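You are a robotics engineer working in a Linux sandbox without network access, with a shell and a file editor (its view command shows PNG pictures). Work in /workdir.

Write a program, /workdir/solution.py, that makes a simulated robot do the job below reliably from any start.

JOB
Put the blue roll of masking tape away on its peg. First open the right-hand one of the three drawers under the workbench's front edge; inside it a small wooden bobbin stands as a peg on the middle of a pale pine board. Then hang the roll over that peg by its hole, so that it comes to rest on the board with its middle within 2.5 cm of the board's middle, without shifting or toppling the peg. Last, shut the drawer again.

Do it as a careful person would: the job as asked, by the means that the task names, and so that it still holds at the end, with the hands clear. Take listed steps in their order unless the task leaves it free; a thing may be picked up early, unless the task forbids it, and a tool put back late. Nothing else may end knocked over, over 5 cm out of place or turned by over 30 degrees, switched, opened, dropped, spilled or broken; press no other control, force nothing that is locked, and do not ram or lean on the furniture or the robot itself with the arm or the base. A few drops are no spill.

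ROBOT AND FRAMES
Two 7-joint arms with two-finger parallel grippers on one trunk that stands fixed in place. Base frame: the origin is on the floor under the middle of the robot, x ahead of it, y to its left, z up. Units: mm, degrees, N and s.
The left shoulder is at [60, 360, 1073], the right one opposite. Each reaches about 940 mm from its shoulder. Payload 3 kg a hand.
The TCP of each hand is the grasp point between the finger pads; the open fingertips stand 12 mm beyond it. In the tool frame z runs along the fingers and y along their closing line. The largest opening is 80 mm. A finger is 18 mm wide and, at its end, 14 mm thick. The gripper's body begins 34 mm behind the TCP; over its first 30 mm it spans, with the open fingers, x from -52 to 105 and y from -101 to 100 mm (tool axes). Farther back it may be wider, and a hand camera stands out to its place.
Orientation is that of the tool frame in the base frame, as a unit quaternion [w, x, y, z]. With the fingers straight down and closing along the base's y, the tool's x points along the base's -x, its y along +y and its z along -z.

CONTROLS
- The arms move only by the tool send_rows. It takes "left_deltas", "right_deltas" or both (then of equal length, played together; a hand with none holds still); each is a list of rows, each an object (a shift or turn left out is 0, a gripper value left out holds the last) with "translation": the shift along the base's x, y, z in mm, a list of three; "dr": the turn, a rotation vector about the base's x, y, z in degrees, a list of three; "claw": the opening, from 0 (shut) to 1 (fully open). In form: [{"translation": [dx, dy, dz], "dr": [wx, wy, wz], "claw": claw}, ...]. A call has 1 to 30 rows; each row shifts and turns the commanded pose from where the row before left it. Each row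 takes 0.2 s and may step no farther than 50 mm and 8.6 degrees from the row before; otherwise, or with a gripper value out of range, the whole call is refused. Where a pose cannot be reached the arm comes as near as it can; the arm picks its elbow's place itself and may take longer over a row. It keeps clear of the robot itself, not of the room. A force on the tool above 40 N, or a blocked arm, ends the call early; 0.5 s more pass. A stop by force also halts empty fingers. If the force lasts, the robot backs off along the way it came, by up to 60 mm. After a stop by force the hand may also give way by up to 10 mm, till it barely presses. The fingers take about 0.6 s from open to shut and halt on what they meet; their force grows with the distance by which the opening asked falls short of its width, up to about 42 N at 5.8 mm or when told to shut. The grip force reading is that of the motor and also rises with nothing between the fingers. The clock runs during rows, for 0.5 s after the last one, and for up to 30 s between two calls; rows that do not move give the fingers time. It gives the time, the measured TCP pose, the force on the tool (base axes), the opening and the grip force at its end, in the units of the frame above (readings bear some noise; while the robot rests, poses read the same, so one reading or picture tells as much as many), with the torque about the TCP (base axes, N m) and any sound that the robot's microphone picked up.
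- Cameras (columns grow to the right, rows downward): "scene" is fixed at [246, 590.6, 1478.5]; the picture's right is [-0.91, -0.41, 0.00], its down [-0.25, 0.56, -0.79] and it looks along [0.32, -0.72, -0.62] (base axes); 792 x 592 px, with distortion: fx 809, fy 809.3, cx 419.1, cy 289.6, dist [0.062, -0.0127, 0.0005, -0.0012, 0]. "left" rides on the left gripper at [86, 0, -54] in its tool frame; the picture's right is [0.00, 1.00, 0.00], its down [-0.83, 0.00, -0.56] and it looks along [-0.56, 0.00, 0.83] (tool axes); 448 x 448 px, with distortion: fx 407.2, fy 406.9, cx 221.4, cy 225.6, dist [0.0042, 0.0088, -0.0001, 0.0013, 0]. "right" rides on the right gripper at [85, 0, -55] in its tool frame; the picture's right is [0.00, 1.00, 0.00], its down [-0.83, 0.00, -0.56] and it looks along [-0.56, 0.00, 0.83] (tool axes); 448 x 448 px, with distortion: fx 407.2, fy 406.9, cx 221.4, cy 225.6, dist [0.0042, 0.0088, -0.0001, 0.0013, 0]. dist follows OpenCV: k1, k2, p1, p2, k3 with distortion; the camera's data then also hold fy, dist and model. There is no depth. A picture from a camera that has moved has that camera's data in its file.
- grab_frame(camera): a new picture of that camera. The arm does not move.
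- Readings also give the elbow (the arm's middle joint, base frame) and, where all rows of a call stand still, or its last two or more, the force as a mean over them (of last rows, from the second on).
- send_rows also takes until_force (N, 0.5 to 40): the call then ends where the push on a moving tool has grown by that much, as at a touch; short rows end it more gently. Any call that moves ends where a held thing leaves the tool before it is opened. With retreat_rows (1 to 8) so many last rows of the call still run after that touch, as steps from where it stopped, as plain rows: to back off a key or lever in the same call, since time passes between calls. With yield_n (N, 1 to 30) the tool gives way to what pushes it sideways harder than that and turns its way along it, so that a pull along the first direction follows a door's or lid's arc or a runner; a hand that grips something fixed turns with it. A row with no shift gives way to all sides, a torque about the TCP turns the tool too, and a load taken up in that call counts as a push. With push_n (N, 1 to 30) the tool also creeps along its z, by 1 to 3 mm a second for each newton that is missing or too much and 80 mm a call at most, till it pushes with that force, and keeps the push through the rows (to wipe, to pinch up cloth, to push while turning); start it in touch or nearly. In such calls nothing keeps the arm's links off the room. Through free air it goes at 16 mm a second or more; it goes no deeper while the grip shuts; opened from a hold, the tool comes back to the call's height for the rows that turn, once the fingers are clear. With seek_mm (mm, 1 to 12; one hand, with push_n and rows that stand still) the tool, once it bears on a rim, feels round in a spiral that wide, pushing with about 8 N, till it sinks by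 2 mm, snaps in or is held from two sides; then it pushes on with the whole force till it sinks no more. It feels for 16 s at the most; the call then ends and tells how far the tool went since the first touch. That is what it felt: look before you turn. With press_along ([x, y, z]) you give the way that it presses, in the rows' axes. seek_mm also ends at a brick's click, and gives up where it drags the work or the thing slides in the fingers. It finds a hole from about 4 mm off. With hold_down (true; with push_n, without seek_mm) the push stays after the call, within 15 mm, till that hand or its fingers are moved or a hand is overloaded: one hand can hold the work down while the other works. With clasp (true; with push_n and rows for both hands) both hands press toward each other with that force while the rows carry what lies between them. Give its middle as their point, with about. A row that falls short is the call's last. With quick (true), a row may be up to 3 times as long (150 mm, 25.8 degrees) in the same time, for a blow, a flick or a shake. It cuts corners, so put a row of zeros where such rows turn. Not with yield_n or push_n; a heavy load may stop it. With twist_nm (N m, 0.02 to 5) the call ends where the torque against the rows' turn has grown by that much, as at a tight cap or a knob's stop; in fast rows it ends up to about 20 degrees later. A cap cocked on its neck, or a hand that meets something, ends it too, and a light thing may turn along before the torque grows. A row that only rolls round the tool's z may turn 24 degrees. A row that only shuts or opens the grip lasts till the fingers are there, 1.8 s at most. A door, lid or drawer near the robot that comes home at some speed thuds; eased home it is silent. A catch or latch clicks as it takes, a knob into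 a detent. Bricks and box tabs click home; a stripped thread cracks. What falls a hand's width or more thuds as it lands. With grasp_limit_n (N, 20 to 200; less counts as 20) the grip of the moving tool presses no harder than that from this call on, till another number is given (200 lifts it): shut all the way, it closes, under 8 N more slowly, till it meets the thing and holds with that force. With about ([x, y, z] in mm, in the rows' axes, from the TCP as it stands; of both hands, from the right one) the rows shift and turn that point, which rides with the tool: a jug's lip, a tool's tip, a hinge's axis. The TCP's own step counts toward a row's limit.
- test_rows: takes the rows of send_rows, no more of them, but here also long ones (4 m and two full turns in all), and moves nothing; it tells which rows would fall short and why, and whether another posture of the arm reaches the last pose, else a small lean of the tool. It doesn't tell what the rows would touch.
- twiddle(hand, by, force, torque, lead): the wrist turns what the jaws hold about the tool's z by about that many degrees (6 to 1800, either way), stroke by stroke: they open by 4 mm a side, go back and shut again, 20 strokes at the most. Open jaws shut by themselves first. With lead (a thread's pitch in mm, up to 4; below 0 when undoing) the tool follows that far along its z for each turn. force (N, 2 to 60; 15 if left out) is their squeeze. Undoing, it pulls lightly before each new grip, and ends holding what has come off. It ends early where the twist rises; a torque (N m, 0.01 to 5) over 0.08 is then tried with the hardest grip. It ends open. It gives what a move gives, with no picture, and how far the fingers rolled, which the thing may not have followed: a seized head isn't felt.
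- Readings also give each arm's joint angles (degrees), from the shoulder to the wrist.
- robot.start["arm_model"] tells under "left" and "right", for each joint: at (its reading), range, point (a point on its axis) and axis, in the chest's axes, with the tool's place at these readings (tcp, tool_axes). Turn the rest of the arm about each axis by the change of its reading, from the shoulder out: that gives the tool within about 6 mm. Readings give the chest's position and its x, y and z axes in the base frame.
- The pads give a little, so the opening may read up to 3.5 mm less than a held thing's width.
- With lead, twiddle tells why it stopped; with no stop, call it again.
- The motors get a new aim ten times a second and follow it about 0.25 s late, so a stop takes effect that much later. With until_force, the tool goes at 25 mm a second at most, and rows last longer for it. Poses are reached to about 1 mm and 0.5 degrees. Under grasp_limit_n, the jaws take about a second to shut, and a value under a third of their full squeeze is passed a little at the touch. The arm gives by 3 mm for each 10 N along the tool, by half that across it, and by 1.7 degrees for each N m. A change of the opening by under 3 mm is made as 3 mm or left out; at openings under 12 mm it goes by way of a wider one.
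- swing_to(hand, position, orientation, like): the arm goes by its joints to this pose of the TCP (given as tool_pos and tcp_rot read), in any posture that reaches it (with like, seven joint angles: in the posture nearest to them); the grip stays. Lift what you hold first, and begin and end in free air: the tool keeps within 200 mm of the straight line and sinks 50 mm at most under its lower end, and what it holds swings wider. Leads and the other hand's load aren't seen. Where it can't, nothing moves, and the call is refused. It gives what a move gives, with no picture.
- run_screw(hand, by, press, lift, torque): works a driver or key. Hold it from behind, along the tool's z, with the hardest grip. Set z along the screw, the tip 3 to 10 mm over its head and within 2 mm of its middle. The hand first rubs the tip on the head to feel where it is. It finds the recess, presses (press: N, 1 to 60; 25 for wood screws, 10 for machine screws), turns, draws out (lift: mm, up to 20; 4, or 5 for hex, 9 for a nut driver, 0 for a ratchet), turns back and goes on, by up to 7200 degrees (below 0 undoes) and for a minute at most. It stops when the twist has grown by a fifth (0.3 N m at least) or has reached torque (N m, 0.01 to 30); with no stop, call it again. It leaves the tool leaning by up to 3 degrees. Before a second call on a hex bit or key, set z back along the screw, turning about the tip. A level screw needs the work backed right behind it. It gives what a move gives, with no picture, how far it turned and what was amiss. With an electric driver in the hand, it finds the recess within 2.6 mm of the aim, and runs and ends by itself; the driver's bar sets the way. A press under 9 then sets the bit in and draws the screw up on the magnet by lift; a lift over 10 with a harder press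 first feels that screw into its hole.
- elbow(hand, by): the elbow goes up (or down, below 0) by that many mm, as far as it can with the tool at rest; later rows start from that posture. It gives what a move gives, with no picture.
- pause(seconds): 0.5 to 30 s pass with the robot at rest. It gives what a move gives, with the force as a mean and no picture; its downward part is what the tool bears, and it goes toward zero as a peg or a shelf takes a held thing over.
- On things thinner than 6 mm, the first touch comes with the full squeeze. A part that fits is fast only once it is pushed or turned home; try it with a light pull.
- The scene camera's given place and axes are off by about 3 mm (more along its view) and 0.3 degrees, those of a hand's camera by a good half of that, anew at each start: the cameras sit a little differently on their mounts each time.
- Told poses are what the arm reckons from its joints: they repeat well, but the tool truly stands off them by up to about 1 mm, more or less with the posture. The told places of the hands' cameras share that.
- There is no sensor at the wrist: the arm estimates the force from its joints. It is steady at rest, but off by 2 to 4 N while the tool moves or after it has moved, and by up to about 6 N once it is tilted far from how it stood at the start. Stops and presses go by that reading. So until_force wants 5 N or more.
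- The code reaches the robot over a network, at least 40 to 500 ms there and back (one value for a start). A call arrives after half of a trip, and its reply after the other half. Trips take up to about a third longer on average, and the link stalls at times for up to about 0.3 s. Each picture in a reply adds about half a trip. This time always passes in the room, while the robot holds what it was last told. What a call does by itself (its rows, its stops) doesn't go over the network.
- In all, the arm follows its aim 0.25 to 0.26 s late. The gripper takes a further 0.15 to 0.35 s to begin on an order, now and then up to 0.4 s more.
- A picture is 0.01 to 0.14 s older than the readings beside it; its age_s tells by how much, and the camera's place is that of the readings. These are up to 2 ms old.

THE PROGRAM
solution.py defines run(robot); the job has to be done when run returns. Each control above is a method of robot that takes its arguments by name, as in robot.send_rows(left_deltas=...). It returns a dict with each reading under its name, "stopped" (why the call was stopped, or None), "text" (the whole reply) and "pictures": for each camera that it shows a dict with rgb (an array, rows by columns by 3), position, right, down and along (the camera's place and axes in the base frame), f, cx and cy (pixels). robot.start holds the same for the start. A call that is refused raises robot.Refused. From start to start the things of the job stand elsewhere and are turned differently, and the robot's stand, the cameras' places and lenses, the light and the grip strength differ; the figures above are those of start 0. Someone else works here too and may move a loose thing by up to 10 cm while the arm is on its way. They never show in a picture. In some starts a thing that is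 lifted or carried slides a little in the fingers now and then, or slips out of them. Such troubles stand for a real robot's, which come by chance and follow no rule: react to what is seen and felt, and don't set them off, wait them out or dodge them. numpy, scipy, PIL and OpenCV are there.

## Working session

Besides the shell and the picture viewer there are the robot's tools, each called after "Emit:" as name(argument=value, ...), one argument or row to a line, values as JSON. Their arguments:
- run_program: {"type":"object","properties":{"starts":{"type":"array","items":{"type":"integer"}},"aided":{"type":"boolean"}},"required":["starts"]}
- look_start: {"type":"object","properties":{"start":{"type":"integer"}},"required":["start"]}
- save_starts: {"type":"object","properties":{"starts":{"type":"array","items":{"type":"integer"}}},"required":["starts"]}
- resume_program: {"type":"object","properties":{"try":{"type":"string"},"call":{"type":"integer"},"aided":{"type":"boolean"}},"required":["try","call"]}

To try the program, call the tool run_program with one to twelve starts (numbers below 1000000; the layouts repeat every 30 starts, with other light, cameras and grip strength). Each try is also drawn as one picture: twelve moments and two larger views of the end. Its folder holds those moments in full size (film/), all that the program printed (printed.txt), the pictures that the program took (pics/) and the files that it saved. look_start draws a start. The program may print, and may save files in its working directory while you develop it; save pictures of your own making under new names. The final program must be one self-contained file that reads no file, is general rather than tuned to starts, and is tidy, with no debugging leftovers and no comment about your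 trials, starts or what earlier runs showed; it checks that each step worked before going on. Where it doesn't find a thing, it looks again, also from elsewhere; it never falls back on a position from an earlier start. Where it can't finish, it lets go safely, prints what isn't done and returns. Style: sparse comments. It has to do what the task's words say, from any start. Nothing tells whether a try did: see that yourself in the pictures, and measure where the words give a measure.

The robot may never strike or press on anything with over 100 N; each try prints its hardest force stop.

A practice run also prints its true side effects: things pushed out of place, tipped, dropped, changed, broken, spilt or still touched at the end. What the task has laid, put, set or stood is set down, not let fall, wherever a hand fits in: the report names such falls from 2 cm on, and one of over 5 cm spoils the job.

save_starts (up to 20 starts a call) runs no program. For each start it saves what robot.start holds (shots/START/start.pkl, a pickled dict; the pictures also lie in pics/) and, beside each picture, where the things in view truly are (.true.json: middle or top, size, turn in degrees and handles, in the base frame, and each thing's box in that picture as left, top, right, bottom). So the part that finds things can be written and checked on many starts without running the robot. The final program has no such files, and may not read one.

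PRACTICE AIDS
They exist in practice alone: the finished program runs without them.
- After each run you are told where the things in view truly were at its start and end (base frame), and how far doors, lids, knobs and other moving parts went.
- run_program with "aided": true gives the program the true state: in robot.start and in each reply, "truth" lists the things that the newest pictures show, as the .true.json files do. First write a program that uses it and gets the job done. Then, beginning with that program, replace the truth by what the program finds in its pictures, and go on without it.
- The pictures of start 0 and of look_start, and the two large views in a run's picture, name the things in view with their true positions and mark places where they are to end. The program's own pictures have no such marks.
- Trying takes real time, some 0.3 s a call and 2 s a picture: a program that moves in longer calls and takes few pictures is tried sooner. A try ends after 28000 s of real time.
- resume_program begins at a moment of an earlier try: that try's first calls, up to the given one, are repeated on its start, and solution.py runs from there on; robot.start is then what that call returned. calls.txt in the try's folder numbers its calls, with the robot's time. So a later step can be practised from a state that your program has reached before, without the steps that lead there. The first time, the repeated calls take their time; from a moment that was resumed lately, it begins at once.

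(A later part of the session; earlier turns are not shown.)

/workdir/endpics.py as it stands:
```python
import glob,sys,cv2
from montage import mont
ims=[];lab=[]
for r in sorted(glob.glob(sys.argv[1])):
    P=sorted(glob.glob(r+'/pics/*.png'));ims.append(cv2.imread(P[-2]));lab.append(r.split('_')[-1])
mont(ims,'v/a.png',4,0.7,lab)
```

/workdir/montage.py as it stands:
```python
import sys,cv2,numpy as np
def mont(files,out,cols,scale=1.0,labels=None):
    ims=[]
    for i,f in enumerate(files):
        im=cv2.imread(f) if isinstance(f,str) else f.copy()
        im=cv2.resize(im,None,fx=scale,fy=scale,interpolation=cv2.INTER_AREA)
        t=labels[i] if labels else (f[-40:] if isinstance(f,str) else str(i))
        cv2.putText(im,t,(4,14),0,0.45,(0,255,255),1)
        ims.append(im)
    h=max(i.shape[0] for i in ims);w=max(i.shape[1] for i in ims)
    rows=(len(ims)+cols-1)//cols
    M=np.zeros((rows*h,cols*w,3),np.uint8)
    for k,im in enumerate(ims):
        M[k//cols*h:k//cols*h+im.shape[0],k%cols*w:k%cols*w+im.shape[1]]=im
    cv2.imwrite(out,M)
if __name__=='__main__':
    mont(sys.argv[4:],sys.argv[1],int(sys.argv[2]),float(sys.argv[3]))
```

Emit:
run_program(
  starts=[212,213,214,215,216,217,218,219,220,221,222,223],
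)

```text
start 212: the program ran to its end; ended at 297 s after 165 calls; force stops 0; side effects: none; picture: runs/036_start212/film.png
truly, at the start (base frame, mm): right bench drawer middle [766.0, 277.0, 712.0], slid to 0.0 (shut 0.0, open 359.0); masking tape middle [740.0, 201.0, 873.0], turned -174.0 degrees; brass screw middle [735.0, 522.0, 915.0], turned to 0.0 degrees (shut 0.0, open 2160.0); second brass screw middle [781.0, 478.0, 915.0], turned to 0.0 degrees (shut 0.0, open 2160.0); walnut peg middle [615.0, 575.0, 911.0], slid to 0.0 (shut 0.0, open 22.0); brass hinge leaf middle [760.0, 502.0, 904.0], turned -44.0 degrees; hinge board middle [758.0, 500.0, 880.0], turned -44.0 degrees; oak frame rail middle [575.0, 613.0, 880.0], turned -44.0 degrees; oak stile middle [650.0, 611.0, 880.0], turned -44.0 degrees; cherry panel middle [945.0, 348.0, 869.0], turned -41.0 degrees
truly, at the end (base frame, mm): right bench drawer middle [766.0, 277.0, 712.0], slid to -0.0 (shut 0.0, open 359.0); masking tape middle [858.0, 230.0, 714.0], turned -179.0 degrees; pine shelf blank middle [866.0, 223.0, 689.0], turned 46.0 degrees; beech bobbin middle [866.0, 223.0, 719.0], turned -44.0 degrees; walnut peg middle [615.0, 575.0, 911.0], slid to 0.0 (shut 0.0, open 22.0); oak frame rail middle [575.0, 613.0, 880.0], turned -44.0 degrees; oak stile middle [650.0, 611.0, 880.0], turned -44.0 degrees; crate end middle [462.0, 784.0, 878.0], turned -44.0 degrees; brass screw middle [735.0, 522.0, 915.0], turned to 0.0 degrees (shut 0.0, open 2160.0); brass hinge leaf middle [760.0, 502.0, 904.0], turned -44.0 degrees; middle bench drawer middle [405.0, 623.0, 712.0], slid to 0.0 (shut 0.0, open 359.0); hinge board middle [758.0, 500.0, 880.0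], turned -44.0 degrees; second brass screw middle [781.0, 478.0, 915.0], turned to 0.0 degrees (shut 0.0, open 2160.0)
truly, parts that move: right bench drawer slides from 0 (shut) to 359 (open) mm: 0 at the start, 0 to 358.2 on the way, -0 at the end; brass screw turns from 0 (shut) to 2160 (open) degrees: 0 at the start, 0 to 0 on the way, 0 at the end; second brass screw turns from 0 (shut) to 2160 (open) degrees: 0 at the start, 0 to 0 on the way, 0 at the end; walnut peg slides from 0 (shut) to 22 (open) mm: 0 at the start, 0 to 0 on the way, 0 at the end; middle bench drawer slides from 0 (shut) to 359 (open) mm: 0 at the start, 0 to 0 on the way, 0 at the end; second wire nail slides from 0 (shut) to 22 (open) mm: 0 at the start, 0 to 0 on the way, 0 at the end; wire nail slides from 0 (shut) to 22 (open) mm: 0 at the start, 0 to 0 on the way, 0 at the end; screw thread slides from 0 (shut) to 12 (open) mm: 0 at the start, 0 to 0 on the way, 0 at the end
Looking for the roll again: the roll has slid to the fingertips.
Looking for the roll again: the roll is not where it was seen before.
The roll hangs on its peg and the drawer is shut.

start 213: the program ran to its end; ended at 224 s after 122 calls; force stops 0; side effects: none; picture: runs/036_start213/film.png
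truly, at the start (base frame, mm): right bench drawer middle [844.0, 26.0, 709.0], slid to 0.0 (shut 0.0, open 359.0); masking tape middle [786.0, 271.0, 869.0], turned 11.0 degrees
truly, at the end (base frame, mm): right bench drawer middle [844.0, 26.0, 709.0], slid to -0.0 (shut 0.0, open 359.0); masking tape middle [909.0, -78.0, 710.0], turned -4.0 degrees; pine shelf blank middle [906.0, -88.0, 685.0], turned -4.0 degrees; beech bobbin middle [906.0, -88.0, 715.0], turned -94.0 degrees
truly, parts that move: right bench drawer slides from 0 (shut) to 359 (open) mm: 0 at the start, 0 to 358.3 on the way, -0 at the end; second screw thread slides from 0 (shut) to 12 (open) mm: 0 at the start, 0 to 0 on the way, 0 at the end; second brass screw turns from 0 (shut) to 2160 (open) degrees: 0 at the start, 0 to 0 on the way, 0 at the end; screw thread slides from 0 (shut) to 12 (open) mm: 0 at the start, 0 to 0 on the way, 0 at the end; middle bench drawer slides from 0 (shut) to 359 (open) mm: 0 at the start, 0 to 0 on the way, 0 at the end; walnut peg slides from 0 (shut) to 22 (open) mm: 0 at the start, 0 to 0 on the way, 0 at the end
The roll hangs on its peg and the drawer is shut.

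start 214: the program ran to its end; ended at 295 s after 183 calls; force stops 0; side effects: none; picture: runs/036_start214/film.png
truly, at the start (base frame, mm): right bench drawer middle [943.0, -59.0, 720.0], slid to 0.0 (shut 0.0, open 359.0); masking tape middle [865.0, -4.0, 881.0], turned -57.0 degrees; walnut peg middle [1054.0, 255.0, 919.0], slid to 0.0 (shut 0.0, open 22.0)
truly, at the end (base frame, mm): right bench drawer middle [943.0, -59.0, 720.0], slid to -0.0 (shut 0.0, open 359.0); masking tape middle [1049.0, -159.0, 722.0], turned -70.0 degrees; pine shelf blank middle [1047.0, -170.0, 697.0], turned 0.0 degrees; beech bobbin middle [1047.0, -170.0, 727.0], turned -90.0 degrees
truly, parts that move: right bench drawer slides from 0 (shut) to 359 (open) mm: 0 at the start, 0 to 355.8 on the way, -0 at the end; walnut peg slides from 0 (shut) to 22 (open) mm: 0 at the start, 0 to 0 on the way, 0 at the end; second screw thread slides from 0 (shut) to 12 (open) mm: 0 at the start, 0 to 0 on the way, 0 at the end; second brass screw turns from 0 (shut) to 2160 (open) degrees: 0 at the start, 0 to 0 on the way, 0 at the end; screw thread slides from 0 (shut) to 12 (open) mm: 0 at the start, 0 to 0 on the way, 0 at the end; brass screw turns from 0 (shut) to 2160 (open) degrees: 0 at the start, 0 to 0 on the way, 0 at the end
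Looking for the roll again: the left arm did not get through (stopped in row 1 (left hand): the held thing left the tool).
Looking for the roll again: the roll is not in the fingers.
The roll hangs on its peg and the drawer is shut.

start 215: the program ran to its end; ended at 248 s after 122 calls; force stops 0; side effects: none; picture: runs/036_start215/film.png
truly, at the start (base frame, mm): right bench drawer middle [838.0, -45.0, 711.0], slid to 0.0 (shut 0.0, open 359.0); masking tape middle [658.0, -205.0, 871.0], turned 158.0 degrees; walnut peg middle [980.0, 257.0, 909.0], slid to 0.0 (shut 0.0, open 22.0)
truly, at the end (base frame, mm): right bench drawer middle [838.0, -45.0, 711.0], slid to -0.0 (shut 0.0, open 359.0); masking tape middle [816.0, -142.0, 712.0], turned 129.0 degrees; pine shelf blank middle [812.0, -153.0, 687.0], turned -6.0 degrees; beech bobbin middle [812.0, -153.0, 717.0], turned -96.0 degrees
truly, parts that move: right bench drawer slides from 0 (shut) to 359 (open) mm: 0 at the start, 0 to 355.9 on the way, -0 at the end; walnut peg slides from 0 (shut) to 22 (open) mm: 0 at the start, 0 to 0 on the way, 0 at the end; second screw thread slides from 0 (shut) to 12 (open) mm: 0 at the start, 0 to 0 on the way, 0 at the end; second brass screw turns from 0 (shut) to 2160 (open) degrees: 0 at the start, 0 to 0 on the way, 0 at the end; screw thread slides from 0 (shut) to 12 (open) mm: 0 at the start, 0 to 0 on the way, 0 at the end; brass screw turns from 0 (shut) to 2160 (open) degrees: 0 at the start, 0 to 0 on the way, 0 at the end
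The roll hangs on its peg and the drawer is shut.

start 216: the program ran to its end; ended at 270 s after 165 calls; force stops 0; side effects: none; picture: runs/036_start216/film.png
truly, at the start (base frame, mm): right bench drawer middle [776.0, 108.0, 702.0], slid to 0.0 (shut 0.0, open 359.0); masking tape middle [686.0, 342.0, 862.0], turned -26.0 degrees; pencilled beech rail middle [987.0, -153.0, 862.0], turned 4.0 degrees; walnut peg middle [855.0, 432.0, 901.0], slid to 0.0 (shut 0.0, open 22.0); cherry panel middle [958.0, 45.0, 859.0], turned -81.0 degrees; oak frame rail middle [850.0, 487.0, 870.0], turned -84.0 degrees
truly, at the end (base frame, mm): right bench drawer middle [776.0, 108.0, 702.0], slid to -0.0 (shut 0.0, open 359.0); masking tape middle [896.0, 20.0, 703.0], turned -2.0 degrees; pine shelf blank middle [899.0, 10.0, 678.0], turned 6.0 degrees; beech bobbin middle [899.0, 10.0, 709.0], turned -84.0 degrees
truly, parts that move: right bench drawer slides from 0 (shut) to 359 (open) mm: 0 at the start, 0 to 358.2 on the way, -0 at the end; walnut peg slides from 0 (shut) to 22 (open) mm: 0 at the start, 0 to 0 on the way, 0 at the end; second screw thread slides from 0 (shut) to 12 (open) mm: 0 at the start, 0 to 0 on the way, 0 at the end; second brass screw turns from 0 (shut) to 2160 (open) degrees: 0 at the start, 0 to 0 on the way, 0 at the end; screw thread slides from 0 (shut) to 12 (open) mm: 0 at the start, 0 to 0 on the way, 0 at the end; brass screw turns from 0 (shut) to 2160 (open) degrees: 0 at the start, 0 to 0 on the way, 0 at the end; second wire nail slides from 0 (shut) to 22 (open) mm: 0 at the start, 0 to 0 on the way, 0 at the end; middle bench drawer slides from 0 (shut) to 359 (open) mm: 0 at the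 start, 0 to 0 on the way, 0 at the end
Looking for the roll again: the roll is not where it was seen before.
Looking for the roll again: no arm reaches there.
The roll hangs on its peg and the drawer is shut.

start 217: the program ran to its end; ended at 366 s after 195 calls; force stops 0; side effects: none; picture: runs/036_start217/film.png
truly, at the start (base frame, mm): right bench drawer middle [859.0, 72.0, 717.0], slid to 0.0 (shut 0.0, open 359.0); masking tape middle [868.0, -94.0, 877.0], turned -105.0 degrees; walnut peg middle [975.0, 385.0, 915.0], slid to 0.0 (shut 0.0, open 22.0); brass hinge leaf middle [1020.0, 229.0, 908.0], turned -91.0 degrees; hinge board middle [1017.0, 229.0, 884.0], turned -91.0 degrees; oak frame rail middle [976.0, 439.0, 884.0], turned -91.0 degrees
truly, at the end (base frame, mm): right bench drawer middle [859.0, 72.0, 717.0], slid to -0.0 (shut 0.0, open 359.0); masking tape middle [888.0, -28.0, 718.0], turned -119.0 degrees; pine shelf blank middle [888.0, -39.0, 693.0], turned -1.0 degrees
truly, parts that move: right bench drawer slides from 0 (shut) to 359 (open) mm: 0 at the start, 0 to 358.8 on the way, -0 at the end; walnut peg slides from 0 (shut) to 22 (open) mm: 0 at the start, 0 to 0 on the way, 0 at the end; second screw thread slides from 0 (shut) to 12 (open) mm: 0 at the start, 0 to 0 on the way, 0 at the end; screw thread slides from 0 (shut) to 12 (open) mm: 0 at the start, 0 to 0 on the way, 0 at the end; brass screw turns from 0 (shut) to 2160 (open) degrees: 0 at the start, 0 to 0 on the way, 0 at the end; second brass screw turns from 0 (shut) to 2160 (open) degrees: 0 at the start, 0 to 0 on the way, 0 at the end
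Looking for the roll again: the roll has slid to the fingertips.
Looking for the roll again: the roll has slid to the fingertips.
The roll hangs on its peg and the drawer is shut.

start 218: the program ran to its end; ended at 208 s after 120 calls; force stops 0; side effects: none; picture: runs/036_start218/film.png
truly, at the start (base frame, mm): right bench drawer middle [815.0, 102.0, 713.0], slid to 0.0 (shut 0.0, open 359.0); masking tape middle [833.0, -17.0, 873.0], turned 1.0 degrees; walnut peg middle [895.0, 426.0, 911.0], slid to 0.0 (shut 0.0, open 22.0); oak frame rail middle [890.0, 481.0, 880.0], turned -85.0 degrees; brass screw middle [951.0, 308.0, 915.0], turned to 0.0 degrees (shut 0.0, open 2160.0); screw thread middle [951.0, 308.0, 908.0], slid to 0.0 (shut 0.0, open 12.0); second brass screw middle [958.0, 245.0, 915.0], turned to 0.0 degrees (shut 0.0, open 2160.0)
truly, at the end (base frame, mm): right bench drawer middle [815.0, 102.0, 713.0], slid to -0.0 (shut 0.0, open 359.0); masking tape middle [900.0, 11.0, 714.0], turned -50.0 degrees; pine shelf blank middle [901.0, 0.0, 689.0], turned 5.0 degrees; beech bobbin middle [901.0, 0.0, 719.0], turned -85.0 degrees
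truly, parts that move: right bench drawer slides from 0 (shut) to 359 (open) mm: 0 at the start, 0 to 357.7 on the way, -0 at the end; walnut peg slides from 0 (shut) to 22 (open) mm: 0 at the start, 0 to 0 on the way, 0 at the end; brass screw turns from 0 (shut) to 2160 (open) degrees: 0 at the start, 0 to 0 on the way, 0 at the end; screw thread slides from 0 (shut) to 12 (open) mm: 0 at the start, 0 to 0 on the way, 0 at the end; second brass screw turns from 0 (shut) to 2160 (open) degrees: 0 at the start, 0 to 0 on the way, 0 at the end; second screw thread slides from 0 (shut) to 12 (open) mm: 0 at the start, 0 to 0 on the way, 0 at the end
The roll hangs on its peg and the drawer is shut.

start 219: the program ran to its end; ended at 244 s after 139 calls; force stops 0; side effects: none; picture: runs/036_start219/film.png
truly, at the start (base frame, mm): right bench drawer middle [873.0, -34.0, 710.0], slid to 0.0 (shut 0.0, open 359.0); masking tape middle [711.0, -219.0, 870.0], turned 157.0 degrees
truly, at the end (base frame, mm): right bench drawer middle [873.0, -34.0, 710.0], slid to -0.0 (shut 0.0, open 359.0); masking tape middle [1002.0, -136.0, 711.0], turned 156.0 degrees; pine shelf blank middle [1007.0, -150.0, 686.0], turned -3.0 degrees; beech bobbin middle [1007.0, -150.0, 717.0], turned -93.0 degrees
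truly, parts that move: right bench drawer slides from 0 (shut) to 359 (open) mm: 0 at the start, 0 to 356.2 on the way, -0 at the end; second screw thread slides from 0 (shut) to 12 (open) mm: 0 at the start, 0 to 0 on the way, 0 at the end; screw thread slides from 0 (shut) to 12 (open) mm: 0 at the start, 0 to 0 on the way, 0 at the end; brass screw turns from 0 (shut) to 2160 (open) degrees: 0 at the start, 0 to 0 on the way, 0 at the end; second brass screw turns from 0 (shut) to 2160 (open) degrees: 0 at the start, 0 to 0 on the way, 0 at the end; walnut peg slides from 0 (shut) to 22 (open) mm: 0 at the start, 0 to 0 on the way, 0 at the end
Looking for the roll again: the roll is not where it was seen before.
The roll hangs on its peg and the drawer is shut.

start 220: the program ran to its end; ended at 210 s after 121 calls; force stops 0; side effects: none; picture: runs/036_start220/film.png
truly, at the start (base frame, mm): right bench drawer middle [825.0, 35.0, 710.0], slid to 0.0 (shut 0.0, open 359.0); masking tape middle [753.0, 116.0, 870.0], turned -16.0 degrees
truly, at the end (base frame, mm): right bench drawer middle [825.0, 35.0, 710.0], slid to -0.0 (shut 0.0, open 359.0); masking tape middle [925.0, -67.0, 711.0], turned -11.0 degrees; pine shelf blank middle [928.0, -78.0, 686.0], turned -2.0 degrees; beech bobbin middle [928.0, -78.0, 717.0], turned -92.0 degrees
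truly, parts that move: right bench drawer slides from 0 (shut) to 359 (open) mm: 0 at the start, 0 to 358.8 on the way, -0 at the end; second screw thread slides from 0 (shut) to 12 (open) mm: 0 at the start, 0 to 0 on the way, 0 at the end; second brass screw turns from 0 (shut) to 2160 (open) degrees: 0 at the start, 0 to 0 on the way, 0 at the end; screw thread slides from 0 (shut) to 12 (open) mm: 0 at the start, 0 to 0 on the way, 0 at the end; brass screw turns from 0 (shut) to 2160 (open) degrees: 0 at the start, 0 to 0 on the way, 0 at the end
The roll hangs on its peg and the drawer is shut.

start 221: the program ran to its end; ended at 245 s after 139 calls; force stops 0; side effects: none; picture: runs/036_start221/film.png
truly, at the start (base frame, mm): right bench drawer middle [871.0, 22.0, 711.0], slid to 0.0 (shut 0.0, open 359.0); masking tape middle [755.0, 74.0, 871.0], turned 63.0 degrees
truly, at the end (base frame, mm): right bench drawer middle [871.0, 22.0, 711.0], slid to -0.0 (shut 0.0, open 359.0); masking tape middle [978.0, -75.0, 712.0], turned 69.0 degrees; pine shelf blank middle [981.0, -88.0, 687.0], turned 0.0 degrees; beech bobbin middle [981.0, -88.0, 717.0], turned -90.0 degrees
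truly, parts that move: right bench drawer slides from 0 (shut) to 359 (open) mm: 0 at the start, 0 to 357.9 on the way, -0 at the end; second screw thread slides from 0 (shut) to 12 (open) mm: 0 at the start, 0 to 0 on the way, 0 at the end; screw thread slides from 0 (shut) to 12 (open) mm: 0 at the start, 0 to 0 on the way, 0 at the end; brass screw turns from 0 (shut) to 2160 (open) degrees: 0 at the start, 0 to 0 on the way, 0 at the end; walnut peg slides from 0 (shut) to 22 (open) mm: 0 at the start, 0 to 0 on the way, 0 at the end; second brass screw turns from 0 (shut) to 2160 (open) degrees: 0 at the start, 0 to 0 on the way, 0 at the end
Looking for the roll again: the roll is not where it was seen before.
The roll hangs on its peg and the drawer is shut.

start 222: the program ran to its end; ended at 234 s after 121 calls; force stops 0; side effects: none; picture: runs/036_start222/film.png
truly, at the start (base frame, mm): right bench drawer middle [814.0, -60.0, 719.0], slid to 0.0 (shut 0.0, open 359.0); masking tape middle [771.0, 18.0, 879.0], turned -133.0 degrees; walnut peg middle [958.0, 241.0, 917.0], slid to 0.0 (shut 0.0, open 22.0); oak frame rail middle [964.0, 296.0, 887.0], turned -96.0 degrees; brass screw middle [989.0, 114.0, 922.0], turned to 0.0 degrees (shut 0.0, open 2160.0); screw thread middle [989.0, 114.0, 914.0], slid to 0.0 (shut 0.0, open 12.0); oak stile middle [1008.0, 236.0, 887.0], turned -96.0 degrees; brass hinge leaf middle [989.0, 82.0, 911.0], turned -96.0 degrees; second brass screw middle [982.0, 51.0, 922.0], turned to 0.0 degrees (shut 0.0, open 2160.0); second screw thread middle [982.0, 51.0, 914.0], slid to 0.0 (shut 0.0, open 12.0); hinge board middle [986.0, 82.0, 887.0], turned -96.0 degrees
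truly, at the end (base frame, mm): right bench drawer middle [814.0, -60.0, 719.0], slid to -0.0 (shut 0.0, open 359.0); masking tape middle [840.0, -164.0, 720.0], turned -141.0 degrees; pine shelf blank middle [841.0, -173.0, 695.0], turned -6.0 degrees; beech bobbin middle [841.0, -173.0, 726.0], turned -96.0 degrees
truly, parts that move: right bench drawer slides from 0 (shut) to 359 (open) mm: 0 at the start, 0 to 358.8 on the way, -0 at the end; walnut peg slides from 0 (shut) to 22 (open) mm: 0 at the start, 0 to 0 on the way, 0 at the end; brass screw turns from 0 (shut) to 2160 (open) degrees: 0 at the start, 0 to 0 on the way, 0 at the end; screw thread slides from 0 (shut) to 12 (open) mm: 0 at the start, 0 to 0 on the way, 0 at the end; second brass screw turns from 0 (shut) to 2160 (open) degrees: 0 at the start, 0 to 0 on the way, 0 at the end; second screw thread slides from 0 (shut) to 12 (open) mm: 0 at the start, 0 to 0 on the way, 0 at the end
The roll hangs on its peg and the drawer is shut.

start 223: the program ran to its end; ended at 209 s after 121 calls; force stops 0; side effects: none; picture: runs/036_start223/film.png
truly, at the start (base frame, mm): right bench drawer middle [922.0, -307.0, 719.0], slid to 0.0 (shut 0.0, open 359.0); masking tape middle [933.0, -214.0, 879.0], turned -131.0 degrees
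truly, at the end (base frame, mm): right bench drawer middle [922.0, -307.0, 719.0], slid to -0.0 (shut 0.0, open 359.0); masking tape middle [913.0, -431.0, 720.0], turned 155.0 degrees; pine shelf blank middle [905.0, -440.0, 695.0], turned -42.0 degrees; beech bobbin middle [905.0, -440.0, 726.0], turned -132.0 degrees
truly, parts that move: right bench drawer slides from 0 (shut) to 359 (open) mm: 0 at the start, 0 to 358.8 on the way, -0 at the end; second screw thread slides from 0 (shut) to 12 (open) mm: 0 at the start, 0 to 0 on the way, 0 at the end; second brass screw turns from 0 (shut) to 2160 (open) degrees: 0 at the start, 0 to 0 on the way, 0 at the end; screw thread slides from 0 (shut) to 12 (open) mm: 0 at the start, 0 to 0 on the way, 0 at the end
The roll hangs on its peg and the drawer is shut.
```

```bash
cd /workdir && python3 - <<'E'
import glob,cv2
from montage import mont
for s,o in ((214,'b'),(216,'c')):
    P=sorted(glob.glob(f'runs/036_start{s}/pics/*.png'))[7:]
    mont([cv2.resize(cv2.imread(p),(448,448)) for p in P],f'v/{o}.png',7,0.45,[p.split('/')[-1] for p in P])
E
python3 endpics.py 'runs/036*'
```

```text
(no output)
```

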